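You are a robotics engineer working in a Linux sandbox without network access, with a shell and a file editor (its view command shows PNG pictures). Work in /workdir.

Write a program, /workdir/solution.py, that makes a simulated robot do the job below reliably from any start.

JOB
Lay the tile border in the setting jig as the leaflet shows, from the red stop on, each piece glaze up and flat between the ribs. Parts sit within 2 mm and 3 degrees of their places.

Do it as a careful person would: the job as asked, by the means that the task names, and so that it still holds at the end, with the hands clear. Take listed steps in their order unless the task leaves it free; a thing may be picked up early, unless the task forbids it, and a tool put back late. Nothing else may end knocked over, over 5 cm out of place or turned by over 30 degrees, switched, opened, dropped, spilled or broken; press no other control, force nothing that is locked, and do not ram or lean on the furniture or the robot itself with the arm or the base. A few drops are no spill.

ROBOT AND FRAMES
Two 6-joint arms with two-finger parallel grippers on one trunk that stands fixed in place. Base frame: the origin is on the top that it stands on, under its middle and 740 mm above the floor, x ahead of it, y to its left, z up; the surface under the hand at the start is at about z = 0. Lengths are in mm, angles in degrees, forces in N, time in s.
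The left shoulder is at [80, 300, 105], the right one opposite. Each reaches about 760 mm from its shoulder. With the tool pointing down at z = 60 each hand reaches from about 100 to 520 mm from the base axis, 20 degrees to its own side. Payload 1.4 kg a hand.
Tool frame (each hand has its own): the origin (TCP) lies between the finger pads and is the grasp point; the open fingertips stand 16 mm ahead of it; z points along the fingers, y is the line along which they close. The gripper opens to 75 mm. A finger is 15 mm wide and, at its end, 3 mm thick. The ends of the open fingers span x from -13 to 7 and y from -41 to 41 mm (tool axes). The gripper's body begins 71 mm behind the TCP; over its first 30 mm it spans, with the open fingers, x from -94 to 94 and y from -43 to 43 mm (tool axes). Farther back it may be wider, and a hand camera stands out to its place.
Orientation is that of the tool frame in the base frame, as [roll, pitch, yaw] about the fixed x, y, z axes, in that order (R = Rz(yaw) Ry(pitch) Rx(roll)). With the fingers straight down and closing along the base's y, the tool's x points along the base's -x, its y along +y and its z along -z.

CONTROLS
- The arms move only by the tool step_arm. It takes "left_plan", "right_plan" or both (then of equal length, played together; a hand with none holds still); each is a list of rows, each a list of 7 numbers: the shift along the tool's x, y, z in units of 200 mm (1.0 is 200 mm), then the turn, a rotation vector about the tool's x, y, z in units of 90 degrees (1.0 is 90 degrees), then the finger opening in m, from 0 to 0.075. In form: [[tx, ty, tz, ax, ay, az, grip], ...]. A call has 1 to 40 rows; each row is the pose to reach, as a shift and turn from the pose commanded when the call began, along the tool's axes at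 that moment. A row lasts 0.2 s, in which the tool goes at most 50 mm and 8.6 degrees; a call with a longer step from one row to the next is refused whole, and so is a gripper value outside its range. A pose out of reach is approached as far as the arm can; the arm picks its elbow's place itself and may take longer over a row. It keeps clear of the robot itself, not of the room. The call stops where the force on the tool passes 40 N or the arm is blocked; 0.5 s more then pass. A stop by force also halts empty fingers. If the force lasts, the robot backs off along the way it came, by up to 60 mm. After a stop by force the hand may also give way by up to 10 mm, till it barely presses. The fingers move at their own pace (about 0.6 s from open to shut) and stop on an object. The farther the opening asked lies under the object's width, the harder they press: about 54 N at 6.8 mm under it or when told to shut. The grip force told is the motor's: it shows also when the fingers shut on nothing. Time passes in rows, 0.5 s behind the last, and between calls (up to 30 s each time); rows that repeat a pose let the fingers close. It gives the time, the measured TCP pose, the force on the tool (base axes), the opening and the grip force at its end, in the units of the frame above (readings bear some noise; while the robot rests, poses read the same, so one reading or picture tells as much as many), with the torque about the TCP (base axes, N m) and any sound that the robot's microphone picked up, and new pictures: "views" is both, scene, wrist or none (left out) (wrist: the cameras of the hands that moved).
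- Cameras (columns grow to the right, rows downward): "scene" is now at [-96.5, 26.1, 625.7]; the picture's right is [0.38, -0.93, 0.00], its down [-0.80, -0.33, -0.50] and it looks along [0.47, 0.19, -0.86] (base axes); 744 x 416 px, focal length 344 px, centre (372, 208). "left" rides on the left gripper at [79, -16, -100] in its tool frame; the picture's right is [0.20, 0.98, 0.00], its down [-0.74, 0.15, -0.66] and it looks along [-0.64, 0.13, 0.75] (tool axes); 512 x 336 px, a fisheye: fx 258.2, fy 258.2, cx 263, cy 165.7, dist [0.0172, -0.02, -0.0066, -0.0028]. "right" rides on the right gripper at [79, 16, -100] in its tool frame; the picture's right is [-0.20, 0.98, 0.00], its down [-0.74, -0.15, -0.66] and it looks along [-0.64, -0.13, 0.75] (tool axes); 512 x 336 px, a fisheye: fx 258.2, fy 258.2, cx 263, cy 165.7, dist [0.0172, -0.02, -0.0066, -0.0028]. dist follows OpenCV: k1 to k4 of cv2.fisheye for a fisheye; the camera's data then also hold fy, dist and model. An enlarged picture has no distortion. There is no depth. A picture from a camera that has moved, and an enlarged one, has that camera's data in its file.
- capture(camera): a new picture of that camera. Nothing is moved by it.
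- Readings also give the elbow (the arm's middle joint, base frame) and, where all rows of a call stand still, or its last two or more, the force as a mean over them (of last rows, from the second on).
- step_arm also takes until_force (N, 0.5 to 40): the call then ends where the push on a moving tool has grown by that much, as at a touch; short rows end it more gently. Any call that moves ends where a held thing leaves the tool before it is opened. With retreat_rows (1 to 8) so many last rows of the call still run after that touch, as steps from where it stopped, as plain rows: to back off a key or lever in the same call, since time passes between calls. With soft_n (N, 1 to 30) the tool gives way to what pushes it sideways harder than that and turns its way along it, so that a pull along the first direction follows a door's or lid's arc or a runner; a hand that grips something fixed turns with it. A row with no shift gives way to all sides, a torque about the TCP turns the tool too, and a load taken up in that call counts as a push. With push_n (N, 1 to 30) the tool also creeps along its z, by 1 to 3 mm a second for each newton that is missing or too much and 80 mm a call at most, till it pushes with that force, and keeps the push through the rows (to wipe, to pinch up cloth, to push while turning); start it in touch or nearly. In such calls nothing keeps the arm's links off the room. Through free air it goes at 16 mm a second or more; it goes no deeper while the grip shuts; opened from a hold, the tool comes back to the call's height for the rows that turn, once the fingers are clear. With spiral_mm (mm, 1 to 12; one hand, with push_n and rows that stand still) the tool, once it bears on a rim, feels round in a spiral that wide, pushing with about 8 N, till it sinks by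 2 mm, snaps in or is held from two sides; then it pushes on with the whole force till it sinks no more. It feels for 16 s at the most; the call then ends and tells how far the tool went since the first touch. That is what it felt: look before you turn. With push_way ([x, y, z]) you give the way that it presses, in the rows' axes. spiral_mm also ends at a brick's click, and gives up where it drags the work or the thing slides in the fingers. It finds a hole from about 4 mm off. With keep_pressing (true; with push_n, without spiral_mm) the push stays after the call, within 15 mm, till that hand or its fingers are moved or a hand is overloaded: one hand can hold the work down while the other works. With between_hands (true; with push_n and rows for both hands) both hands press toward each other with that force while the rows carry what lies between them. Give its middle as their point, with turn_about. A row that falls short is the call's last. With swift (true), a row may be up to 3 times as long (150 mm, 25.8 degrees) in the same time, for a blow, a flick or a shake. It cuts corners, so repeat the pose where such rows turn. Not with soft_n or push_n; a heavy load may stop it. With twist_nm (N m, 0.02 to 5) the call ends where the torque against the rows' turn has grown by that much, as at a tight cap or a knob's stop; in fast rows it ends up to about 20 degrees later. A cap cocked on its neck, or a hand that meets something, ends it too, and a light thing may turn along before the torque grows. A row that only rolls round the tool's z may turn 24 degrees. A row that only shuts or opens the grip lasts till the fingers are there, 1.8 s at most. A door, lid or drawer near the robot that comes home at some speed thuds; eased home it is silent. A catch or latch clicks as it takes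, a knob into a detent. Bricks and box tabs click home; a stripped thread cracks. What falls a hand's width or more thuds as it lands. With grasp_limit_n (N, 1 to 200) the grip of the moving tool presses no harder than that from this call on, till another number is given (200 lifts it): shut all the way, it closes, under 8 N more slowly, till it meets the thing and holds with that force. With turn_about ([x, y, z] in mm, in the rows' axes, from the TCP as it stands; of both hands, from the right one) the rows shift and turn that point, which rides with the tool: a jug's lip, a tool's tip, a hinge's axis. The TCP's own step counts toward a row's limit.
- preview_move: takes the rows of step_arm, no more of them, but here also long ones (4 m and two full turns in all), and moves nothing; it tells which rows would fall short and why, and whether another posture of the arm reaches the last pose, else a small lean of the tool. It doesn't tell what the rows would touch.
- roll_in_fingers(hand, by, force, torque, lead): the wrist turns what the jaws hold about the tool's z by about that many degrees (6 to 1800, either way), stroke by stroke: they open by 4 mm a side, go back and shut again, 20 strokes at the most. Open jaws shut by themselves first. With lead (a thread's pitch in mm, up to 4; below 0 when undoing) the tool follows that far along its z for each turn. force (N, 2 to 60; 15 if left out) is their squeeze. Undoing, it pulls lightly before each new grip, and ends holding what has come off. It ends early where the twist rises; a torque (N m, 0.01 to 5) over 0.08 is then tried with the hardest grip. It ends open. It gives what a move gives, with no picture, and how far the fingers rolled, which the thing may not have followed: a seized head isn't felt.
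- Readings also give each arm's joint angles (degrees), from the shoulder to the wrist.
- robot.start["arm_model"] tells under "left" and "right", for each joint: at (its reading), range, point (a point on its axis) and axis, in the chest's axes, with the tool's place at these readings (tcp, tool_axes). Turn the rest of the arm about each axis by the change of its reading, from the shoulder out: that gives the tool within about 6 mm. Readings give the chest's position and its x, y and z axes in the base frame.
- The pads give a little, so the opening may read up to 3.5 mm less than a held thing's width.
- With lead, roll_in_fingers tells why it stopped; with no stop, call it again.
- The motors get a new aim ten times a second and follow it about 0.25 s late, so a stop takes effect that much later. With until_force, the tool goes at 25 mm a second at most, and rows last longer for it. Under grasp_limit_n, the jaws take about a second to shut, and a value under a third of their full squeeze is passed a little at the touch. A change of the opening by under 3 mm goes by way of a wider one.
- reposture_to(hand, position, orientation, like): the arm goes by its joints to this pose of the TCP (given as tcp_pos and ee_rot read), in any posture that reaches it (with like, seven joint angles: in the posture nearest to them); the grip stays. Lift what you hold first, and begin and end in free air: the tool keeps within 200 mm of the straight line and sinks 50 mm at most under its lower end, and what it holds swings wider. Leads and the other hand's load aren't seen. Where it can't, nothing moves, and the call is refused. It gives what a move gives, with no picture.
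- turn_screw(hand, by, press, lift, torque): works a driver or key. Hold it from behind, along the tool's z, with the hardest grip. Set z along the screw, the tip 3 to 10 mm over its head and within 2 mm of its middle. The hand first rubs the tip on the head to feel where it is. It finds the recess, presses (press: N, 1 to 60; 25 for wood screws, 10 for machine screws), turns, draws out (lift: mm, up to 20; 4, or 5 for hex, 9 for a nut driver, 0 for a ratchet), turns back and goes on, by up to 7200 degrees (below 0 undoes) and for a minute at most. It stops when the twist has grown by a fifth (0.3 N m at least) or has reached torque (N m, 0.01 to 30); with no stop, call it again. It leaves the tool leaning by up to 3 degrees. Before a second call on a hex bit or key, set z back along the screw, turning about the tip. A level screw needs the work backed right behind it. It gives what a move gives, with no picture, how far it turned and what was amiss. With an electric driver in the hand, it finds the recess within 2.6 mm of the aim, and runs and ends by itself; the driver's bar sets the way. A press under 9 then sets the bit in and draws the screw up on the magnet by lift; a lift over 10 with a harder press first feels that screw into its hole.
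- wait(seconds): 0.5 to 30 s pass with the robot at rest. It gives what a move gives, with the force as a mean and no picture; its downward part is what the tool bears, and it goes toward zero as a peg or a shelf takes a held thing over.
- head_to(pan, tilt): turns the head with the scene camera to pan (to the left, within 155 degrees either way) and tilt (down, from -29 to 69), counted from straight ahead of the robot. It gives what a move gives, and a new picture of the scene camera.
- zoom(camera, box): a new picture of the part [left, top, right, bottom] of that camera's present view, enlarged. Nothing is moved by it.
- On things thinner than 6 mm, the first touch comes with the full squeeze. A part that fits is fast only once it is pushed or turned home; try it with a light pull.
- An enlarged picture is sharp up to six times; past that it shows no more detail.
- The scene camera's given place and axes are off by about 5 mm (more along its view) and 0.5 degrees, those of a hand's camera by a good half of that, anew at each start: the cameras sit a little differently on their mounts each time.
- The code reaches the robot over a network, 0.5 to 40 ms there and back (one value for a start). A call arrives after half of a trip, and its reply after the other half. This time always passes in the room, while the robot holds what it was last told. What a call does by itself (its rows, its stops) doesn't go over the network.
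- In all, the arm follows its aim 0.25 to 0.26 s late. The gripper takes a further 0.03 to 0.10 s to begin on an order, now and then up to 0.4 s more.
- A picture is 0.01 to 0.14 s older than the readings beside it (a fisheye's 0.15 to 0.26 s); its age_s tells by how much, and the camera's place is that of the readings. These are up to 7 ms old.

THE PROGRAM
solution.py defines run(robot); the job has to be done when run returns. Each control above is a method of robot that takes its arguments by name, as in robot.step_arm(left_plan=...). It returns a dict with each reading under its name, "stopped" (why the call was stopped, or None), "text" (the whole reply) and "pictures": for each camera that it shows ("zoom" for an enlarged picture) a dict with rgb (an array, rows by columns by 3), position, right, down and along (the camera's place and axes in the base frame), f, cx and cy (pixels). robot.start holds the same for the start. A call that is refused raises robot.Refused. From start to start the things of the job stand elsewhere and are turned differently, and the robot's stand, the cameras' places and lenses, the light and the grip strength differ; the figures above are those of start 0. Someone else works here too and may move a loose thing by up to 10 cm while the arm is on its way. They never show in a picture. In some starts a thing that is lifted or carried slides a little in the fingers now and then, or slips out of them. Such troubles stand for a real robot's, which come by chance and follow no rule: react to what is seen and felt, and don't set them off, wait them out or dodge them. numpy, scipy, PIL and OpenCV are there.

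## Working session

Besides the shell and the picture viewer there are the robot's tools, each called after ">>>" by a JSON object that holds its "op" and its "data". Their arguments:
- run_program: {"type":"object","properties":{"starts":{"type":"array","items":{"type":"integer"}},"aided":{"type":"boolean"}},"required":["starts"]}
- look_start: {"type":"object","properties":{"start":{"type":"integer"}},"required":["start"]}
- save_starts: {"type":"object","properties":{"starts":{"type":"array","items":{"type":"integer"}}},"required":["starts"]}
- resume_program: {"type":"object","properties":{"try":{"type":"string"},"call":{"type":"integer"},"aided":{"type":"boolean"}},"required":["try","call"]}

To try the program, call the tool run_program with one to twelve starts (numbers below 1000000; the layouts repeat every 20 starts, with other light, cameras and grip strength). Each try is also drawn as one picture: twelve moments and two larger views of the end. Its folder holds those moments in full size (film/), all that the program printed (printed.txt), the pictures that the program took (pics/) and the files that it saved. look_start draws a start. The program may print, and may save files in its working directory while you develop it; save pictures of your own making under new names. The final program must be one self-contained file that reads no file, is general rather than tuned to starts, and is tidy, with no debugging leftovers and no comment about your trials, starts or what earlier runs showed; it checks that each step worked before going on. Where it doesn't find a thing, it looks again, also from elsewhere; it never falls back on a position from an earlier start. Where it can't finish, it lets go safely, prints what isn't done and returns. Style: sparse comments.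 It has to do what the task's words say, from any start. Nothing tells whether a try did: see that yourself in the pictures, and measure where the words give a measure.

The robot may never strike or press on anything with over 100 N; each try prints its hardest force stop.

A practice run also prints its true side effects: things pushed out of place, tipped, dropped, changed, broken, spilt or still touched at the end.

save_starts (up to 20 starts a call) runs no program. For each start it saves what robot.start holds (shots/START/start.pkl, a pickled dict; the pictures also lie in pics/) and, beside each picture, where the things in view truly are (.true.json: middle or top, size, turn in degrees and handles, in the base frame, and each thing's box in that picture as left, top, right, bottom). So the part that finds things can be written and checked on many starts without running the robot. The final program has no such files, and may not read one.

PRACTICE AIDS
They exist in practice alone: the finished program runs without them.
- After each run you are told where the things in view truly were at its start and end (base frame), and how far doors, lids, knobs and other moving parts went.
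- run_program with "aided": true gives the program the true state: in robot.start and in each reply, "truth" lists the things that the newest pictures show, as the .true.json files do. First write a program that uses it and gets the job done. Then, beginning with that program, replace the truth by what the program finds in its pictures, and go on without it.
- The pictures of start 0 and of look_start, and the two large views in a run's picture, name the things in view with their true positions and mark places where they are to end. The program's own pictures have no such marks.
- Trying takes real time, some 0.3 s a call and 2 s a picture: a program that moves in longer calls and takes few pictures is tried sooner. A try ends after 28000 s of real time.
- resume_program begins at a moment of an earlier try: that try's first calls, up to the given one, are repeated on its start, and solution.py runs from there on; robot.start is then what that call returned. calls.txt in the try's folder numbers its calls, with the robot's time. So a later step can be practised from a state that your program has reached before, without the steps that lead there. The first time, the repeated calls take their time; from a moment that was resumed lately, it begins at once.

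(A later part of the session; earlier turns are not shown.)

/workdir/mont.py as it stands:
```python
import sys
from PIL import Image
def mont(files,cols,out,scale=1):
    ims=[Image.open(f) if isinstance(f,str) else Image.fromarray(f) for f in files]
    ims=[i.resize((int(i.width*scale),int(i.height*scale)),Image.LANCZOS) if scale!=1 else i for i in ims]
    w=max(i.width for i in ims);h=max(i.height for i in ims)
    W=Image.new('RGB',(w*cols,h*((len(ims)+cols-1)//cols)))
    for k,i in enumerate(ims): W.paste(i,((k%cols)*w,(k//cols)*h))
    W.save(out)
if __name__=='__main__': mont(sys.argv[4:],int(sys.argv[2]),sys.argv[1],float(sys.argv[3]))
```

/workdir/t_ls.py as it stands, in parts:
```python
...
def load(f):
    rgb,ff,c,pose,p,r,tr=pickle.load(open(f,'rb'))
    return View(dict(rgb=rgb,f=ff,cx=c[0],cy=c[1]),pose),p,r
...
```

```bash
cd /workdir && awk -F'[][]' '$2>=300' runs/030_start110/dbg.txt | sed -n '/INJECTED/,$p' | grep -v -E 'settle|  tv |  mv ' | cut -c1-200 | sed -E 's/; (black|white|grey|green|blue).*//' | head -70; echo; sed -n '/INJECTED/,$p' runs/030_start112/dbg.txt | grep -E 'INJ|TROUBLE|ODD|PICK|LOCATE|grasped|touch' | cut -c1-200 | head -40
```

```text
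[520] INJECTED DROP orange narrow [379.75 164.53  98.67]
[520] TROUBLE the orange narrow is not in the fingers call 293 pic 44
[536] survey jig [397.59 182.56] 70 far 527 black liner 368,-223,4
[536]   ODD orange narrow tile [300.0, 138.0, 22.0] yaw -110.0 tilt 53 [-1.0, 45.0]
[536] PICK call 304 left  orange narrow [313.23 147.94   0.  ] spin 180 tilt 0 
[550]    fit#45 narrow sup 0.30/82 [-13.25   2.37   2.77  -0.01  -0.03  -7.7 ]
[550] TROUBLE the orange narrow is not where it was call 308 pic 45
[567] survey jig [398.1  183.01] 70 far 527 ASKEW orange narrow 313,148,0
[567]   ODD orange narrow tile [300.0, 138.0, 22.0] yaw -110.0 tilt 53 [-1.0, 45.0]
[567] PICK call 319 left ASKEW orange narrow [312.95 148.25   0.  ] spin 180 tilt 0 relay [215.  60.]
[590]    fit#46 narrow sup 0.44/172 [  3.97  -5.32  -3.33   1.27 -21.26  -2.63]
[590]    fit#46 narrow sup 0.41/146 [ -1.49  -8.73   2.05 -15.08   6.57 -13.  ]
[590]    fit#46 narrow sup 0.38/146 [  0.49 -10.93   0.75 -15.1    2.15 -11.14]
[590]    fit#46 narrow sup 0.33/154 [  3.63 -15.28  -4.22 -22.65 -15.94  -7.9 ]
[590]    fit#46 narrow sup 0.42/154 [  4.65  -9.65   2.49   5.26 -16.15  -9.17]
[590]    fit#46 narrow sup 0.41/154 [  4.82 -13.17  -2.44  -0.72  -8.45  -8.75]
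[590]    fit#46 narrow sup 0.41/162 [  6.17 -13.52   2.52  23.68  -9.79  -9.14]
[590] TROUBLE the orange narrow cannot be made out call 326 pic 47
[603] survey jig [398.  181.1] 70 far 527 ASKEW orange narrow 314,146,0
[603]   ODD orange narrow tile [300.0, 138.0, 22.0] yaw -110.0 tilt 53 [-1.0, 45.0]
[603] PICK call 336 left ASKEW orange narrow [313.97 146.14   0.  ] spin -90 tilt 0 relay [170.  40.]
[624]    fit#48 narrow sup 0.39/154 [ -3.23  -6.48   4.95 -25.21  -4.77  -5.27]
[624]    fit#48 narrow sup 0.44/154 [ -3.27  -6.1    7.35 -26.99   5.48  -8.26]
[624]    fit#48 narrow sup 0.47/154 [ -1.1   -8.96   1.94 -23.72   5.35  -7.91]
[624]    fit#48 narrow sup 0.39/146 [  1.82  -7.54   2.88 -15.72   0.94  -6.53]
[624]    fit#48 narrow sup 0.39/154 [ 4.47 -9.83 -2.17 -1.47  0.32 -9.29]
[624]    fit#48 narrow sup 0.34/154 [ 8.27 -2.06  8.18 20.34  1.07 -9.55]
[624]    fit#48 narrow sup 0.31/154 [ 8.   -4.02  5.87 23.55 -6.52 -3.68]
[624] TROUBLE the orange narrow cannot be made out call 343 pic 49
[638] survey jig [397.78 181.04] 70 far 527 black liner 368,-224,4
[638]   ODD orange narrow tile [300.0, 138.0, 22.0] yaw -110.0 tilt 53 [-1.0, 45.0]
[638] TROUBLE no orange narrow is in sight and in reach call 353 pic 49
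[646] survey jig [398.35 181.86] 70 far 527 black liner 368,-224,4
[646]   ODD orange narrow tile [300.0, 138.0, 22.0] yaw -110.0 tilt 53 [-1.0, 45.0]
[646] PICK call 360 left  orange narrow [313.94 146.61   0.  ] spin 0 tilt 8 
[661]    fit#50 narrow sup 0.32/82 [-4.17  3.51  0.15  0.01  0.    0.25]
[661] TROUBLE the orange narrow is not where it was call 364 pic 50
[676] survey jig [397.91 181.02] 70 far 527 black liner 368,-224,4
[676]   ODD orange narrow tile [300.0, 138.0, 22.0] yaw -110.0 tilt 53 [-1.0, 45.0]
[676] PICK call 375 left  orange narrow [313.52 146.38   0.  ] spin -90 tilt 0 relay [140.  20.]
[692]    fit#51 narrow sup 0.58/72 [-7.51  3.42  0.52 -0.08 -0.07 -7.32]
[703]   touch 20.0 2 tipz 20.2
[703] TROUBLE the fingers met something beside the orange narrow call 387 pic 51
[718] survey jig [399.01 181.18] 70 far 527 black liner 368,-225,4
[718]   ODD orange narrow tile [294.0, 142.0, 19.0] yaw -110.0 tilt 37 [0.0, 38.0]
[718] TROUBLE no orange narrow is in sight and in reach call 398 pic 51
[718] calls 398 looks 51 real 903 cpu 61

[257] INJECTED DROP white square [480.5  344.39 101.86]
[257] TROUBLE the white square is not in the fingers call 130 pic 21
[270]   ODD white square tile [457.0, 421.0, 18.0] yaw -64.0 tilt 15 [4.0, 33.0]
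[270] PICK call 140 left ASKEW white square [226.7 218.6  28. ] spin -90 tilt 0 relay [215.  40.]
[290]   LOCATE [242.84 226.44  18.97  -0.65  -1.62  69.58] rough [236.08 219.59  28.  ] TRUE green square tile [361.0, 426.0, 10.0] yaw 128.0 tilt 0 z [4.0, 16.0]
[305] TROUBLE the white square did not come between the fingers call 154 pic 23
[319]   ODD white square tile [457.0, 421.0, 18.0] yaw -64.0 tilt 15 [4.0, 33.0]
[319] PICK call 164 left ASKEW white square [223.87 221.7   28.  ] spin 0 tilt 0 relay [155.  20.]
[338]   LOCATE [246.44 226.03  12.73   3.26   0.48  70.22] rough [234.24 223.04  28.  ] TRUE green square tile [361.0, 426.0, 10.0] yaw 128.0 tilt 0 z [4.0, 16.0]
[365] TROUBLE the white square did not come between the fingers call 188 pic 25
[379]   ODD white square tile [457.0, 421.0, 18.0] yaw -64.0 tilt 15 [4.0, 33.0]
[379] PICK call 198 left ASKEW white square [225.92 220.77  28.  ] spin -90 tilt 0 relay [155.  20.]
[399]   LOCATE [247.34 226.19  12.07   2.16   0.    70.35] rough [234.42 221.82  28.  ] TRUE green square tile [361.0, 426.0, 10.0] yaw 128.0 tilt 0 z [4.0, 16.0]
[429] TROUBLE the white square did not come between the fingers call 222 pic 27
[446]   ODD white square tile [457.0, 421.0, 18.0] yaw -64.0 tilt 15 [4.0, 33.0]
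[446] PICK call 233 left ASKEW white square [297.34 191.84  28.  ] spin -90 tilt 0 relay [230.  60.]
[466]   LOCATE [320.76 199.21  13.67   0.52   0.08  69.81] rough [307.84 193.67  28.  ] TRUE blue narrow tile [492.0, 132.0, 28.0] yaw 160.0 tilt 0 z [22.0, 34.0]
[492] TROUBLE the white square did not come between the fingers call 256 pic 29
[506]   ODD white square tile [457.0, 421.0, 18.0] yaw -64.0 tilt 15 [4.0, 33.0]
[506] PICK call 266 left ASKEW white square [296.83 195.88  28.  ] spin 180 tilt 0 relay [155.  40.]
[529]   LOCATE [321.13 198.88  12.09  -0.41   2.5   69.33] rough [305.45 197.09  28.  ] TRUE blue narrow tile [492.0, 132.0, 28.0] yaw 160.0 tilt 0 z [22.0, 34.0]
[557] TROUBLE the white square did not come between the fingers call 292 pic 31
[575]   ODD white square tile [457.0, 421.0, 18.0] yaw -64.0 tilt 15 [4.0, 33.0]
[575] PICK call 303 left ASKEW white square [294.77 195.76  28.  ] spin -90 tilt 0 relay [245.  80.]
[594]   LOCATE [318.61 198.97  18.75   3.22  -1.49  70.3 ] rough [304.55 197.53  28.  ] TRUE blue narrow tile [492.0, 132.0, 28.0] yaw 160.0 tilt 0 z [22.0, 34.0]
[606] TROUBLE the white square did not come between the fingers call 317 pic 33
[620]   ODD white square tile [457.0, 421.0, 18.0] yaw -64.0 tilt 15 [4.0, 33.0]
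[620] PICK call 327 left ASKEW white square [455.97 418.23  10.  ] spin 90 tilt 0 relay [170.  20.]
[639]   LOCATE [468.18 419.42  13.38 -12.18   8.62  24.6 ] rough [466.03 420.1   10.  ] TRUE white square tile [457.0, 421.0, 18.0] yaw -64.0 tilt 15 z [4.0, 33.0]
[649] grasped 46.7 square hold [-0.5   0.   -0.39  0.   -0.07  0.  ]
[674] PICK call 353 left  white square [159.81  16.86   0.  ] spin 0 tilt 16 
[682]   touch 2.2 2 tipz 1.3
[688] grasped 46.8 square hold [-0.53  0.    0.83  0.    0.02  0.  ]
[741] PICK call 403 left  orange narrow [437.87 399.52   4.  ] spin 0 tilt 8 
[759]   touch 0.4 2 tipz 4.0
[763] grasped 47.1 narrow hold [-0.22  0.   -0.39  0.    0.01  0.  ]
[797] PICK call 438 left  green square [363.3  426.36   4.  ] spin 0 tilt 8 
[807]   touch 0.6 2 tipz 4.2
[814] grasped 47.1 square hold [-0.11  0.    0.63  0.   -0.13  0.  ]
[825] INJECTED DROP green square [404.17 342.08 100.58]
```

```bash
cd /workdir && sed -n '/INJECTED DROP black/,$p' runs/030_start115/dbg.txt | grep -E 'INJ|TROUBLE|ODD|PICK|LOCATE|grasped|PUT|FEEL|INSERT' | sed -E 's/rough \[[^]]*\]//; s/hold \[.*//; s/black pencil liner//; s/ +/ /g' | cut -c1-150 | awk 'NR<=34 || NR>70'; echo;  sed -n '/INJECTED DROP black/,$p' runs/030_start112/dbg.txt | grep -E 'INJ|TROUBLE|ODD|LOCATE|PUT' | sed -E 's/rough \[[^]]*\]//; s/hold \[.*//; s/black pencil liner//; s/ +/ /g' | cut -c1-150
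```

```text
[1238] INJECTED DROP black liner [397.79 131.03 105.64]
[1238] TROUBLE the black liner is not in the fingers call 746 pic 92
[1252] ODD [383.0, 94.0, 42.0] yaw 80.0 tilt 90 [34.0, 50.0]
[1252] PICK call 757 left ASKEW black liner [387.95 87.02 28. ] spin 0 tilt 0 relay [155. 0.]
[1313] LOCATE [388.15 83.37 27.29 0.04 -0.05 80.09] TRUE [383.0, 93.0, 42.0] yaw 80.0 tilt 90 z [34.0, 50.0]
[1320] grasped 21.5 fallen liner 
[1320] PUT call 803 [230. 160. 0.]
[1381] LOCATE [243.18 161.01 -6.84 0. 0. -80.21] TRUE [235.0, 164.0, 8.0] yaw -80.0 tilt 90 z [0.0, 16.0]
[1387] grasped 21.3 fallen liner 
[1387] PUT call 845 [230. 160. 0.]
[1437] LOCATE [242.76 161.44 -6.74 0. 0. -80.03] TRUE [235.0, 164.0, 8.0] yaw -80.0 tilt 90 z [0.0, 16.0]
[1443] grasped 21.3 fallen liner 
[1443] PUT call 885 [230. 160. 0.]
[1493] LOCATE [242.28 161.45 -6.96 0. 0. -79.83] TRUE [234.0, 164.0, 8.0] yaw -80.0 tilt 90 z [0.0, 16.0]
[1500] grasped 21.8 fallen liner 
[1500] PUT call 926 [230. 160. 0.]
[1550] LOCATE [241.5 162.07 -6.96 0. 0. -80.1 ] TRUE [234.0, 165.0, 8.0] yaw -80.0 tilt 90 z [0.0, 16.0]
[1556] grasped 21.8 fallen liner 
[1556] PUT call 966 [230. 160. 0.]
[1607] LOCATE [242.75 160.97 -7.14 0. 0. -79.96] TRUE [235.0, 163.0, 8.0] yaw -80.0 tilt 90 z [0.0, 16.0]
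[1615] grasped 21.5 fallen liner 
[1615] PUT call 1009 [230. 160. 0.]
[1668] LOCATE [243.39 161.36 -6.97 0. 0. -80.26] TRUE [236.0, 163.0, 8.0] yaw -80.0 tilt 90 z [0.0, 16.0]
[1677] grasped 21.5 fallen liner 
[1677] TROUBLE the liner does not stand up call 1054 pic 105
[1677] PUT call 1054 [242.84 162.47 -1.07]
[1708] ODD [237.0, 162.0, 8.0] yaw -80.0 tilt 90 [0.0, 16.0]
[1708] PICK call 1076 left black liner [243.18 158.73 0. ] spin 180 tilt 0 relay [155. 0.]
[1738] LOCATE [244.5 155.48 -7.03 0. 0. 99.53] TRUE [237.0, 162.0, 8.0] yaw -80.0 tilt 90 z [0.0, 16.0]
[1746] grasped 21.6 fallen liner 
[1746] PUT call 1098 [230. 160. 0.]
[1800] LOCATE [242.53 161.44 -6.85 0. 0. 100.1 ] TRUE [234.0, 168.0, 8.0] yaw -80.0 tilt 90 z [0.0, 16.0]
[1807] grasped 21.7 fallen liner 
[1807] PUT call 1142 [230. 160. 0.]
[2643] LOCATE [242.74 161.59 -6.9 0. 0. 99.25] TRUE [236.0, 157.0, 8.0] yaw -81.0 tilt 90 z [0.0, 16.0]
[2656] grasped 21.7 fallen liner 
[2656] TROUBLE the liner does not stand up call 1767 pic 131
[2656] PUT call 1767 [243.06 161.57 -0.87]
[2685] ODD [237.0, 156.0, 8.0] yaw -81.0 tilt 90 [0.0, 16.0]
[2685] PICK call 1787 left ASKEW black liner [242.74 152.87 0. ] spin 180 tilt 0 relay [170. 20.]
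[2804] LOCATE [244.83 149.39 -7. -0.03 0.03 99.03] TRUE [237.0, 156.0, 8.0] yaw -81.0 tilt 90 z [0.0, 16.0]
[2819] grasped 21.6 fallen liner 
[2819] PUT call 1893 [230. 160. 0.]
[2877] LOCATE [232.83 159.42 0.24 0. 0. 99.72] TRUE [224.0, 164.0, 12.0] yaw -80.0 tilt 154 z [-2.0, 25.0]
[2895] grasped 15.7 liner 
[2895] PUT call 1949 [170. 20. 0.]
[2927] PICK call 1972 left black liner [170.52 16.21 0. ] spin 180 tilt 0 
[2951] LOCATE [172.79 12.29 -1.71 0. 0. 59.87] TRUE [166.0, 18.0, 11.0] yaw -120.0 tilt 180 z [0.0, 22.0]
[2972] TROUBLE the black liner did not come between the fingers call 2009 pic 134
[2989] ODD [160.0, 23.0, 8.0] yaw -119.0 tilt 90 [0.0, 16.0]
[2989] PICK call 2020 right ASKEW black liner [161.03 18.78 0. ] spin 0 tilt 8 relay [140. 0.]
[3091] LOCATE [160.17 18.95 -6.28 0.12 -0.2 60.62] TRUE [160.0, 23.0, 8.0] yaw -119.0 tilt 90 z [0.0, 16.0]
[3098] grasped 21.5 fallen liner 
[3098] PUT call 2101 [125. -20. 0.]
[3148] LOCATE [115.91 -13.45 -6. 0. 0. 60.64] TRUE [114.0, -12.0, 8.0] yaw -119.0 tilt 90 z [0.0, 16.0]
[3154] grasped 21.3 fallen liner 
[3154] PUT call 2141 [185. 60. 0.]
[3202] LOCATE [179.72 62.19 -0.36 0. 0. 79.66] TRUE [176.0, 65.0, 11.0] yaw -100.0 tilt 0 z [0.0, 22.0]
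[3208] grasped 15.5 liner 
[3208] PUT call 2177 [140. 0. 0.]
[3226] PICK call 2187 left black liner [139.81 1.47 0. ] spin 180 tilt 8 
[3278] TROUBLE the black liner is not where it was call 2217 pic 139
[3296] PICK call 2228 right ASKEW black liner [139.83 0.46 0. ] spin 0 tilt 0 relay [110. -80.]
[3394] LOCATE [139.53 -0.05 -0.21 -0.01 0.04 40.24] TRUE [139.0, 3.0, 11.0] yaw -139.0 tilt 0 z [0.0, 22.0]
[3401] grasped 15.6 liner 
[3401] PUT call 2304 [110. -80. 0.]
[3415] PICK call 2313 left black liner [110.02 -79.35 0. ] spin 0 tilt 0 
[3471] TROUBLE the black liner is not where it was call 2347 pic 143
[3490] PICK call 2358 right ASKEW black liner [109.69 -81.04 0. ] spin 0 tilt 0 relay [110. 0.]
[3587] LOCATE [108.59 -81.41 -0.24 -0.14 0.39 40.1 ] TRUE [110.0, -77.0, 11.0] yaw -139.0 tilt 0 z [0.0, 22.0]
[3595] grasped 15.6 liner 
[3595] PUT call 2434 [110. 0. 0.]
[3615] PICK call 2446 left black liner [111.14 0.82 0. ] spin 180 tilt 0 
[3663] LOCATE [114.04 -2.23 -0.67 0. 0. 100.38] TRUE [108.0, 6.0, 11.0] yaw -79.0 tilt 0 z [0.0, 22.0]
[3680] grasped 15.6 liner 
[3743] INSERT True (1,) [-1.15 -4.26 4.64 -0.27 3.09 0.33] [-0. -0.4 0.1 0.1 -0.1 -0.1]
[3813] FEEL ends [6.68 6.64] y 6.62 TRUE [24. -5.4] z[22.0, 56.0] mid 6.0 tilt 46
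[3848] TROUBLE the black liner did not come between the fingers call 2622 pic 148

[1366] INJECTED DROP black liner [362.17 159.22 105.93]
[1366] TROUBLE the black liner is not in the fingers call 791 pic 90
[1380] ODD [287.0, 59.0, 8.0] yaw -36.0 tilt 90 [0.0, 16.0]
[1406] LOCATE [296.46 59.35 -6.43 0. 0. 144.01] TRUE [287.0, 59.0, 8.0] yaw -36.0 tilt 90 z [0.0, 16.0]
[1412] PUT call 819 [170. 0. 0.]
[1469] LOCATE [ 179.49 -12.12 -5.44 -0. -0. -140.1 ] TRUE [169.0, -9.0, 8.0] yaw 40.0 tilt 90 z [0.0, 16.0]
[1477] PUT call 863 [170. 0. 0.]
[1530] LOCATE [ 180.47 -12.55 -5.47 -0. -0. -139.79] TRUE [169.0, -11.0, 8.0] yaw 40.0 tilt 90 z [0.0, 16.0]
[1536] PUT call 905 [170. 0. 0.]
[1588] LOCATE [ 180.19 -12.87 -5.54 -0. -0. -139.69] TRUE [169.0, -11.0, 8.0] yaw 40.0 tilt 90 z [0.0, 16.0]
[1598] PUT call 950 [170. 0. 0.]
[1649] LOCATE [ 179.28 -11.67 -5.4 -0. -0. -139.82] TRUE [167.0, -10.0, 8.0] yaw 40.0 tilt 90 z [0.0, 16.0]
[1657] PUT call 992 [170. 0. 0.]
[1708] LOCATE [ 179.24 -11.99 -5.45 -0. -0. -140.19] TRUE [167.0, -11.0, 8.0] yaw 40.0 tilt 90 z [0.0, 16.0]
[1715] PUT call 1034 [170. 0. 0.]
[1765] LOCATE [ 178.7 -11.26 -5.7 -0. -0. -139.62] TRUE [166.0, -11.0, 8.0] yaw 40.0 tilt 90 z [0.0, 16.0]
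[1771] TROUBLE the liner does not stand up call 1074 pic 103
[1771] PUT call 1074 [178.82 -10.88 -0.45]
[1804] ODD [166.0, -11.0, 8.0] yaw 40.0 tilt 90 [0.0, 16.0]
[1834] LOCATE [159.37 -14.31 -6.57 0. 0. 39.65] TRUE [166.0, -11.0, 8.0] yaw 40.0 tilt 90 z [0.0, 16.0]
[1840] PUT call 1114 [125. -40. 0.]
[1888] LOCATE [129.72 -42.13 -0.66 0. 0. 60.21] TRUE [135.0, -38.0, 11.0] yaw 61.0 tilt 0 z [0.0, 22.0]
[1894] PUT call 1150 [125. 0. 0.]
[1944] LOCATE [140.28 3.15 0.76 0. 0. 80.46] TRUE [128.0, 6.0, 11.0] yaw 81.0 tilt 0 z [0.0, 22.0]
[2062] LOCATE [ 357.95 -176.2 3.25 0. 0. -0.1 ] TRUE [364.0, -175.0, 15.0] yaw 1.0 tilt 0 z [4.0, 26.0]
[2068] PUT call 1260 [110. 0. 0.]
[2124] LOCATE [123.45 4.05 0.84 0. 0. 100.6 ] TRUE [111.0, 2.0, 11.0] yaw 101.0 tilt 0 z [0.0, 22.0]
[2146] INJECTED DROP black liner [355.2 138.09 106.67]
[2146] TROUBLE the black liner is not in the fingers call 1300 pic 111
[2161] ODD [311.0, 89.0, 8.0] yaw 157.0 tilt 90 [0.0, 16.0]
[2187] LOCATE [321.52 89.53 -6.39 0. 0. 156.25] TRUE [311.0, 89.0, 8.0] yaw 157.0 tilt 90 z [0.0, 16.0]
[2193] PUT call 1329 [200. 60. 0.]
[2240] LOCATE [200.93 63.87 0.19 0. 0. 159.39] TRUE [192.0, 63.0, 11.0] yaw 160.0 tilt 0 z [0.0, 22.0]
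```

```bash
cd /workdir && for f in runs/0[12][0-9]_*/dbg.txt; do grep -q -E 'INJECTED|TOPPLED' $f && continue; if grep -q 'STOPPED' $f; then echo "== $f"; grep -B40 -A6 'STOPPED' $f | grep -E 'STOPPED|grasped|ODD|TROUBLE|PUT|survey' | sed -E 's/hold \[.*//; s/survey.*ASKEW/ASKEW/; s/survey jig.*far [0-9]+/survey/' | cut -c1-170 | grep -B2 -A3 STOPPED; fi; done 2>/dev/null | head -90
```

```text
== runs/017_start9/dbg.txt
[632] grasped 46.7 
[691] grasped 46.9 
[693] STOPPED step_arm 356 stopped in row 6 (left hand): the held thing left the tool; the commanded pose is now the measured one
[693] TROUBLE the green square is not in the fingers call 356 pic 63
[704] survey black liner 372,-174,4; black liner 372,-120,4; white narrow 337,-49,4; grey square 466,598,4; green square 276,599,4; grey narrow 336,-664,4
[2422] grasped 15.3 
[2479] TROUBLE the black liner does not go into its place call 1558 pic 231
[2479] PUT call 1558 [146.98  36.32  -0.45]
[2483] STOPPED step_arm 1560 stopped in row 7 (left hand): the held thing left the tool; the commanded pose is now the measured one
[2483] TROUBLE the hand met something on its way call 1560 pic 231
== runs/018_start5/dbg.txt
[601] grasped 46.9 
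[663] grasped 15.6 
[665] STOPPED step_arm 398 stopped in row 7 (left hand): the held thing left the tool; the commanded pose is now the measured one
[665] TROUBLE the black liner is not in the fingers call 398 pic 68
[686] survey black liner 337,-303,0; black liner 319,-119,4; white narrow 293,-50,4; grey square 396,594,4
== runs/018_start6/dbg.txt
[19] survey black liner 370,-614,4; black liner 365,-560,4; white narrow 324,-491,4; white square 257,-495,4; white square 330,154,4; green square 331,28,4; grey square 4
[45] STOPPED step_arm 14 stopped in row 20 (left hand): the arm was blocked (hand on something outside); the commanded pose is now the measured one
[45] TROUBLE the hand met something on its way call 14 pic 0
[56] survey black liner 364,-559,4; black liner 370,-614,4; white square 257,-494,4; white narrow 324,-490,4; white square 329,154,4; green square 330,28,4; grey square 4
[81] STOPPED step_arm 25 stopped in row 20 (left hand): the arm was blocked (hand on something outside); the commanded pose is now the measured one
[81] TROUBLE the hand met something on its way call 25 pic 0
[92] survey black liner 365,-561,4; black liner 373,-619,0; white narrow 325,-492,4; white square 331,154,4; white square 258,-496,4; green square 332,28,4; grey square 4
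[117] STOPPED step_arm 36 stopped in row 20 (left hand): the arm was blocked (hand on something outside); the commanded pose is now the measured one
[117] TROUBLE the hand met something on its way call 36 pic 0
[128] survey black liner 370,-615,4; black liner 365,-561,4; white square 331,154,4; white narrow 324,-492,4; white square 258,-496,4; green square 331,28,4; green square
[152] STOPPED step_arm 47 stopped in row 20 (left hand): the arm was blocked (hand on something outside); the commanded pose is now the measured one
[152] TROUBLE the hand met something on its way call 47 pic 0
== runs/018_start8/dbg.txt
[604] grasped 46.8 
[655] grasped 15.4 
[662] STOPPED step_arm 352 stopped in row 12 (left hand): the held thing left the tool; the commanded pose is now the measured one
[662] TROUBLE the hand met something on its way call 352 pic 65
[680] survey black liner 376,-207,4; white narrow 337,-82,4; grey square 458,572,4
[695] survey black liner 375,-208,4; white narrow 337,-83,4; grey square 459,572,4
== runs/020_start15/dbg.txt
[522] grasped 46.9 
[578] grasped 47.0 
[585] STOPPED step_arm 311 stopped in row 14 (left hand): the held thing left the tool; the commanded pose is now the measured one
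[585] TROUBLE the white square is not in the fingers call 311 pic 51
[602] survey black liner 351,-251,4; black liner 352,-159,4; grey square 422,565,4; green square 338,464,4; white narrow 313,-90,4; blue narrow 374,-81,4; white square 31
[602]   ODD white square tile [315.0, -42.0, 22.0] yaw -140.0 tilt 21 [4.0, 39.0]
== runs/020_start16/dbg.txt
[517] grasped 46.9 
[568] grasped 47.0 
[570] STOPPED step_arm 336 stopped in row 6 (left hand): the held thing left the tool; the commanded pose is now the measured one
[570] TROUBLE the green square is not in the fingers call 336 pic 59
[580] ASKEW green square 216,607,4; black liner 319,-131,4; black liner 319,-185,4; white narrow 285,-58,4; grey square 421,582,4
[1139] grasped 15.7 
--
[1241] grasped 15.5 
[1241] PUT call 661 [140.  20.   0.]
[1249] STOPPED step_arm 665 stopped in row 17 (right hand): the held thing left the tool; the commanded pose is now the measured one
[1249] TROUBLE the black liner is not in the fingers call 665 pic 96
[1266] survey black liner 267,-70,4; grey square 421,581,4
[1266]   ODD black pencil liner [264.0, -67.0, 27.0] yaw 32.0 tilt 1 [12.0, 41.0]
== runs/020_start18/dbg.txt
[1334] grasped 15.4 
[1338] PUT call 693 [185. 180.   0.]
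[1340] STOPPED step_arm 694 stopped in row 4 (left hand): the held thing left the tool; the commanded pose is now the measured one
[1340] TROUBLE the black liner is not in the fingers call 694 pic 96
[1358] ASKEW black liner 338,169,28; white narrow 352,-94,4; grey square 442,605,4
== runs/020_start6/dbg.txt
[626] grasped 15.5 
[698] grasped 15.5 
[700] STOPPED step_arm 400 stopped in row 1 (right hand): the held thing left the tool; the commanded pose is now the measured one
[700] TROUBLE the black liner is not in the fingers call 400 pic 76
[714] survey black liner 368,-593,4; white narrow 324,-491,4; grey square 443,125,4
[714]   ODD black pencil liner [370.0, -589.0, 12.0] yaw 5.0 tilt 90 [4.0, 20.0]
== runs/022_start15/dbg.txt
[169] PUT call 65 [140. -20.   0.]
[234] grasped 15.5 liner 
[236] STOPPED step_arm 98 stopped in row 7 (left hand): the held thing left the tool; the commanded pose is now the measured one
[236] TROUBLE the black liner is not in the fingers call 98 pic 14
[255] survey black liner 349,-251,4; black liner 140,-12,0; white narrow 313,-91,4; white square 251,-110,4; white square 314,552,4; grey square 422,565,4; blue narrow 37
== runs/025_start21/dbg.txt
[505] grasped 46.9 narrow 
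[572] grasped 47.0 square 
[575] STOPPED step_arm 290 stopped in row 6 (left hand): the held thing left the tool; the commanded pose is now the measured one
[575] TROUBLE the white square is not in the fingers call 290 pic 47
[588] survey black liner 366,-153,4; black liner 377,-207,4; white narrow 332,-87,4; white square 356,528,4; grey square 451,533,4; green square 362,435,4; blue narrow 39
[870] survey black liner 373,-206,4; white narrow 333,-88,4; grey square 451,533,4
[914] grasped 15.4 liner 
[914] PUT call 492 [125. -20.   0.]
[917] STOPPED step_arm 493 stopped in row 7 (right hand): the held thing left the tool; the commanded pose is now the measured one
[917] TROUBLE the black liner is not in the fingers call 493 pic 70
[931] survey black liner 372,-206,4; white narrow 333,-88,4; grey square 451,533,4
[931]   ODD black pencil liner [383.0, -208.0, 20.0] yaw 8.0 tilt 2 [4.0, 35.0]
```

```bash
cd /workdir && awk -F'[][]' '($2>=3226 && $2<=3280) || ($2>=3415 && $2<=3472) || $2>=3660' runs/030_start115/dbg.txt | grep -v -E '  tv |  mv |settle' | cut -c1-200; grep -B14 'orange narrow does not go' runs/030_start115/dbg.txt | grep -E 'EXAM|INSERT|inspect' | cut -c1-200;  sed -n '/INJECTED/,$p' runs/030_start114/dbg.txt | grep -E 'INJ|TROUBLE|ODD|ASKEW|LOCATE' | sed -E 's/survey.*(ASKEW[^;]*).*/\1/' | cut -c1-170 | grep -v -E '^\[[0-9]+\] ASKEW'
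```

```text
[3226] PICK call 2187 left  black liner [139.81   1.47   0.  ] spin 180 tilt 8 
[3252]    fit#139 liner sup 0.97/40 [-0.   -2.2  -0.57  0.   -0.39  0.35]
[3252]    fit#139 fallen liner sup 0.67/43 [-0.    0.9   0.66  0.    0.03  0.26]
[3276]   touch -9.3 8 tipz 6.7
[3278] TROUBLE the black liner is not where it was call 2217 pic 139
[3415] PICK call 2313 left  black liner [110.02 -79.35   0.  ] spin 0 tilt 0 
[3442]    fit#141 liner sup 0.96/48 [-0.   -2.06 -0.47  0.    0.24  0.29]
[3442]    fit#141 fallen liner sup 0.62/52 [-0.    1.8   0.7  -0.   -0.03  0.35]
[3444]    fit#142 liner sup 0.98/48 [-0.   -0.34 -0.46  0.    0.24  0.09]
[3444]    fit#142 fallen liner sup 0.60/52 [-0.    3.53  0.64 -0.   -0.02  0.15]
[3445]    fit#143 liner sup 0.96/48 [ 0.    0.02 -0.47  0.    0.24  0.01]
[3445]    fit#143 fallen liner sup 0.60/52 [-0.    3.9   0.69 -0.   -0.02  0.06]
[3469]   touch -10.2 8 tipz 5.8
[3471] TROUBLE the black liner is not where it was call 2347 pic 143
[3662]   touch 5.3 5 tipz 21.3
[3663]   SHIFT 0.0
[3663]   LOCATE [114.04  -2.23  -0.67   0.     0.   100.38] rough [111.57  -2.67   0.  ] TRUE black pencil liner [108.0, 6.0, 11.0] yaw -79.0 tilt 0 z [0.0, 22.0]
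[3680] grasped 15.6 liner hold [ 7.4   0.   -1.39  0.    0.29  0.  ]
[3698]    fit#146 jig sup 0.87/128 [ 1.14  0.83 -0.96  0.04  0.26 -0.15]
[3698]    fit#146 liner sup 1.00/21 [ 0.   -0.38  0.04  0.05 -0.15 -0.09]
[3698]    fit#146 liner sup 1.00/21 [-0.   -0.34  0.41  0.05 -0.24 -0.07]
[3698]   inspect [-10.41   4.64  29.31   0.66  -0.59  -0.28] tips 8.1  [ 0.  -0.4  0.   0.1 -0.2 -0.1] TRUE black pencil liner [10.  -4.4] z[51.0, 74.0] mid 29.0 tilt 1
[3712]    fit#147 jig sup 0.82/139 [ 0.64  0.46 -0.57  0.11 -0.11  0.04]
[3712]    fit#147 liner sup 0.95/21 [ 0.   -0.37  0.04  0.05 -0.11 -0.14]
[3712]    fit#147 liner sup 0.95/21 [-0.   -0.33  0.42  0.05 -0.07 -0.15]
[3712]   inspect [-27.32  -3.03  16.82   0.37   2.77   0.07] tips 8.1  [ 0.  -0.4  0.   0.1 -0.1 -0.1] TRUE black pencil liner [26.   3.6] z[30.0, 69.0] mid 17.0 tilt 3
[3742]   slide True 2
[3743]   INSERT True (1,) [-1.15 -4.26  4.64 -0.27  3.09  0.33] [-0.  -0.4  0.1  0.1 -0.1 -0.1]
[3748]    fit#148 jig sup 0.88/121 [ 1.23 -1.12 -0.41  0.16  0.35  0.03]
[3748]    fit#148 liner sup 0.82/33 [-0.   -6.97  0.04  0.    0.01  0.1 ]
[3758]   touch 6.8 2 tipz 50.2
[3771]   touch 0.2 2 tipz 33.5
[3792]   touch 7.0 2 tipz 50.3
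[3811]   touch 0.3 2 tipz 33.6
[3813]   FEEL ends [6.68 6.64] y 6.62 TRUE black pencil liner [24.  -5.4] z[22.0, 56.0] mid 6.0 tilt 46
[3848] TROUBLE the black liner did not come between the fingers call 2622 pic 148
[3861] calls 2626 looks 148 real 4449 cpu 148
[619]   inspect [ 0.45 -0.8  15.62  0.56 -0.27 -0.28] tips 4.9  [-0.1 -0.2 -0.5  0.5 -0.3  0.1] TRUE orange narrow tile [ 0.8 -1. ] z[35.0, 50.0] mid 14.0 tilt 6
[629]   INSERT True () [-0.17  0.37  2.11  0.27 -0.05 -0.15] [-0.1 -0.2 -0.5  0.5 -0.3  0.1]
[640]   EXAMINE [-1.84 -0.05  0.76 -0.44  8.53  0.39] [2.14 2.64] TRUE orange narrow tile [-0.2  0. ] z[22.0, 34.0] mid 0.0 tilt 0
[226] INJECTED DROP white square [372.92 188.66 101.33]
[226] TROUBLE the white square is not in the fingers call 114 pic 20
[242]   ODD white square tile [398.0, 230.0, 33.0] yaw 167.0 tilt 9 [22.0, 44.0]
[242] PICK call 125 left ASKEW white square [294.63 111.11  28.  ] spin 180 tilt 0 relay [200.  40.]
[270]   LOCATE [308.4  112.57  12.83  -1.64   0.63  38.66] rough [293.25 112.63  28.  ] TRUE blue narrow tile [268.0, 86.0, 28.0] yaw 39.0 tilt 0 z [22.0, 34.0]
[297] TROUBLE the white square did not come between the fingers call 150 pic 22
[315]   ODD white square tile [399.0, 230.0, 33.0] yaw 168.0 tilt 9 [22.0, 44.0]
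[315] PICK call 161 left ASKEW white square [410.32 235.15  28.  ] spin 0 tilt 0 relay [185.  40.]
[336]   LOCATE [407.24 233.73  26.84   9.73   0.29  78.08] rough [408.33 236.22  28.  ] TRUE white square tile [399.0, 230.0, 33.0] yaw 168.0 tilt 9 z [22.0, 44.0]
[701] INJECTED DROP white square [359.46 -11.63  96.26]
[701] TROUBLE the white square is not in the fingers call 400 pic 55
[717]   ODD white square tile [337.0, -27.0, 17.0] yaw -27.0 tilt 19 [0.0, 33.0]
[733] TROUBLE the white square is not where it was call 414 pic 56
[749]   ODD white square tile [337.0, -27.0, 17.0] yaw -27.0 tilt 19 [0.0, 33.0]
[749] PICK call 424 right ASKEW white square [346.   -26.65  10.  ] spin 0 tilt 8 relay [125.   0.]
[772]   LOCATE [343.34 -28.69   9.91 -19.37   7.65  59.47] rough [339.18 -29.49  10.  ] TRUE white square tile [337.0, -27.0, 17.0] yaw -27.0 tilt 19 z [0.0, 33.0]
[905] INJECTED DROP blue narrow [444.88  41.25 100.46]
[905] TROUBLE the blue narrow is not in the fingers call 508 pic 67
[943] TROUBLE the blue narrow is not where it was call 527 pic 69
[1145]   LOCATE [ 393.52 -217.47    4.63    0.      0.      7.31] rough [ 394.41 -223.9     4.  ] TRUE black pencil liner [391.0, -215.0, 15.0] yaw 8.0 tilt 0 z [4.0, 26.
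[1210]   LOCATE [113.01  23.22   0.55   0.     0.   100.59] rough [114.95  23.56   0.  ] TRUE black pencil liner [103.0, 19.0, 11.0] yaw 101.0 tilt 0 z [0.0, 22.0]
[1325]   LOCATE [ 386.14 -163.65    4.58    0.      0.      7.27] rough [ 386.79 -168.37    4.  ] TRUE black pencil liner [384.0, -162.0, 15.0] yaw 8.0 tilt 0 z [4.0, 26.
[1389]   LOCATE [111.46  23.3    0.47   0.     0.   100.55] rough [114.24  23.79   0.  ] TRUE black pencil liner [104.0, 20.0, 11.0] yaw 101.0 tilt 0 z [0.0, 22.0]
[1408] INJECTED DROP black liner [219.68  48.22 105.89]
[1408] TROUBLE the black liner is not in the fingers call 805 pic 91
[1424]   ODD black pencil liner [181.0, 32.0, 19.0] yaw 132.0 tilt 3 [0.0, 38.0]
[1446]   LOCATE [189.25  36.94   7.87   0.     0.   131.82] rough [187.63  35.43   0.  ] TRUE black pencil liner [181.0, 32.0, 19.0] yaw 132.0 tilt 3 z [0.0, 38.0]
```

```bash
cd /workdir && grep settle runs/030_start115/dbg.txt | awk -F'[][]' '$2>=2700 && $2<=3480' | cut -c1-100; grep -E 'TEXT|STOPPED|SOUND' runs/030_start115/dbg.txt | cut -c1-200 | tail; awk -F'[][]' '$2>=3250 && $2<=3280' runs/030_start115/dbg.txt | grep ' tv '
```

```text
[2715]   settle True 12 [-3.03  1.6   1.    0.23 -0.04 -0.04]
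[2746]   settle True 3 [-0.5  -0.23  1.96  0.4   0.34  0.09]
[2779]   settle True 6 [-1.7   1.43  0.88  0.1   0.25  0.04]
[2818]   settle True 10 [-1.05  0.94  1.11  0.13  0.21  0.04]
[2826]   settle True 3 [-0.45 -1.07  2.99  0.85  0.72 -0.28]
[2830]   settle True 1 [-0.21 -1.03  1.81  0.8   0.62 -0.15]
[2840]   settle True 4 [-1.46  1.36  0.64  0.14  0.18  0.15]
[2872]   settle True 9 [-2.49  0.97  0.96 -0.02  0.17  0.04]
[2893]   settle True 12 [-1.57  1.97  1.42  0.16  0.07  0.14]
[2901]   settle True 4 [-0.49 -0.39  3.51  0.64  0.91 -0.08]
[2920]   settle True 12 [-3.72  4.1   3.1   0.21  0.24  0.11]
[2944]   settle True 12 [-4.83  4.65  0.61  0.13 -0.19 -0.29]
[2966]   settle True 12 [-11.52  12.18 -13.59  -2.26  -1.88   0.07]
[3010]   settle True 1 [ 1.   -1.    0.71  0.14  0.17 -0.04]
[3038]   settle True 1 [ 0.08  0.19 -0.69  0.25 -0.47 -0.15]
[3066]   settle True 2 [-0.68 -0.17  0.63 -0.08 -0.01 -0.24]
[3096]   settle True 3 [ 0.34 -0.12  0.4  -0.06  0.02 -0.15]
[3104]   settle True 2 [ 0.78 -0.58  1.75 -0.09  0.19  0.1 ]
[3108]   settle True 1 [-0.68 -0.71 -1.58 -0.21 -0.66 -0.09]
[3116]   settle True 1 [-0.87  0.    1.9  -0.35 -0.29 -0.15]
[3140]   settle True 1 [-0.5  -0.75  3.06 -0.22 -0.03 -0.03]
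[3153]   settle True 2 [ 0.01 -0.65  0.75 -0.01 -0.03  0.07]
[3160]   settle True 2 [ 0.06 -0.37  0.92 -0.    0.    0.  ]
[3166]   settle True 2 [-1.35 -0.4  -1.03  0.   -0.26 -0.05]
[3172]   settle True 1 [-0.19  0.29  0.77  0.26 -0.2  -0.11]
[3195]   settle True 1 [-0.28 -1.31  1.99  0.    0.11  0.01]
[3206]   settle True 2 [-0.17 -0.56  0.8   0.01 -0.09  0.01]
[3212]   settle True 2 [0.51 0.13 2.78 0.1  0.4  0.11]
[3220]   settle True 2 [-0.06  0.06 -0.4  -0.08 -0.28  0.02]
[3267]   settle True 12 [-2.48  5.52  1.52 -0.03 -0.12  0.11]
[3318]   settle True 2 [-0.12 -0.7   1.8   0.13  0.16 -0.04]
[3344]   settle True 1 [-0.52  0.75  1.18  0.04 -0.21  0.05]
[3372]   settle True 2 [-0.12 -0.32  1.76  0.02  0.27 -0.14]
[3399]   settle True 2 [-0.82 -0.09  0.86 -0.16 -0.18 -0.15]
[3405]   settle True 2 [-0.29 -0.82  2.3   0.09  0.1  -0.1 ]
[3411]   settle True 2 [-0.84  0.04  0.04 -0.28 -0.12 -0.09]
[3460]   settle True 12 [ 3.13 -6.13  1.67  0.15  0.05 -0.01]
[3255]      tv True cmd 34.0 is 32.3 Fz -0.3
[3256]      tv True cmd 34.0 is 32.4 Fz 0.0
[3257]      tv True cmd 34.0 is 32.8 Fz 0.3
[3258]      tv True cmd 34.0 is 32.9 Fz -0.8
[3260]      tv True cmd 34.0 is 33.2 Fz 0.9
[3261]      tv True cmd 34.0 is 33.2 Fz -0.6
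[3262]      tv True cmd 34.0 is 33.2 Fz -0.4
[3263]      tv True cmd 34.0 is 33.2 Fz 0.3
[3264]      tv True cmd 34.0 is 32.9 Fz 1.1
[3265]      tv True cmd 34.0 is 32.9 Fz 0.6
[3266]      tv True cmd 34.0 is 32.8 Fz 0.3
[3267]      tv True cmd 34.0 is 32.8 Fz 0.2
[3269]      tv True cmd 26.0 is 24.4 Fz -0.5
[3270]      tv True cmd 23.0 is 22.4 Fz 0.6
[3271]      tv True cmd 20.0 is 20.3 Fz 1.1
[3272]      tv True cmd 17.0 is 18.6 Fz 1.5
[3273]      tv True cmd 14.0 is 14.3 Fz 0.4
[3274]      tv True cmd 11.0 is 11.2 Fz 0.7
[3275]      tv True cmd 8.0 is 8.8 Fz 0.6
[3276]      tv True cmd 5.0 is 6.7 Fz 1.6
[3278]      tv True cmd 14.7 is 12.8 Fz 0.3
[3280]      tv True cmd 95.0 is 92.9 Fz -0.6
```

```bash
cd /workdir && python - <<'P'
import re,numpy as np
np.set_printoptions(precision=1,suppress=True)
for run in ('030_start115','030_start112'):
    side=None;rows=[]
    for l in open(f'runs/{run}/dbg.txt'):
        m=re.search(r'PICK call \d+ (\w+)',l)
        if m: side=m[1]
        m=re.match(r'\[(\d+)\]   settle \w+ (\d+) \[(.*)\]',l)
        if m and side=='left': rows.append([int(m[1]),int(m[2]),*map(float,m[3].split())])
    R=np.array(rows)
    print(run,[(t,round(R[(R[:,0]>=t)&(R[:,0]<t+200),1].mean(),1)) for t in range(0,3800,200) if ((R[:,0]>=t)&(R[:,0]<t+200)).any()])
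P
sed -n '1995,2000p' runs/030_start115/calls.txt
```

```text
030_start115 [(0, np.float64(1.7)), (200, np.float64(2.0)), (400, np.float64(1.6)), (600, np.float64(2.0)), (1000, np.float64(1.5)), (1200, np.float64(1.6)), (1400, np.float64(1.7)), (1600, np.float64(2.6)), (1800, np.float64(2.6)), (2000, np.float64(2.8)), (2200, np.float64(3.2)), (2400, np.float64(2.9)), (2600, np.float64(4.9)), (2800, np.float64(7.9)), (3200, np.float64(12.0)), (3400, np.float64(12.0)), (3600, np.float64(10.0))]
030_start112 [(0, np.float64(1.8)), (200, np.float64(3.3)), (400, np.float64(6.0)), (600, np.float64(2.4)), (800, np.float64(1.9)), (1000, np.float64(2.0)), (1200, np.float64(1.6)), (1400, np.float64(2.0)), (1600, np.float64(1.6)), (1800, np.float64(2.7)), (2000, np.float64(1.9)), (2200, np.float64(2.1))]
1995 2954.3 s step_arm
1996 2955.4 s step_arm
1997 2956.5 s step_arm
1998 2957.6 s step_arm
1999 2958.7 s step_arm
2000 2959.8 s step_arm
```

```bash
cd /workdir/runs/030_start115 && grep -E 'fit#(13[2-6]) ' dbg.txt | cut -c1-100; python /workdir/mont.py /tmp/m.png 3 1 h100.jpg h133.jpg h134.jpg h135.jpg h136.jpg h137.jpg; python - <<'P'
import pickle
s=pickle.load(open('/workdir/shots/0/start.pkl','rb')); print([k for k in s if 'joint' in k])
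P
```

```text
[2700]    fit#132 liner sup 0.62/45 [-0.02 -0.58 25.13 -0.01  3.58 -0.18]
[2700]    fit#132 fallen liner sup 0.91/47 [-0.   -0.45  1.79 -0.   -0.07  0.21]
[2860]    fit#133 liner sup 0.86/44 [-0.   -6.72 -2.6   0.02 -0.13 -0.34]
[2860]    fit#133 fallen liner sup 0.98/45 [ 0.   -3.63  2.25 -0.01 -0.09 -0.4 ]
[2928]    fit#134 liner sup 0.74/42 [ 0.   -0.73  0.79  0.    0.11  0.02]
[2928]    fit#134 fallen liner sup 0.47/43 [ 0.    1.75 -0.02 -0.    0.    0.07]
[3007]    fit#135 liner sup 0.86/42 [ 0.01  0.51 30.43  0.    1.37 -0.08]
[3007]    fit#135 fallen liner sup 0.94/47 [ 0.    1.78  0.05 -0.    0.73 -0.1 ]
[3136]    fit#136 liner sup 0.80/45 [-0.   11.89  3.69 -0.02 -0.17  0.06]
[3136]    fit#136 fallen liner sup 0.98/47 [ 0.   11.31  2.09 -0.01  0.39  0.46]
['left_joint angles', 'right_joint angles']
```

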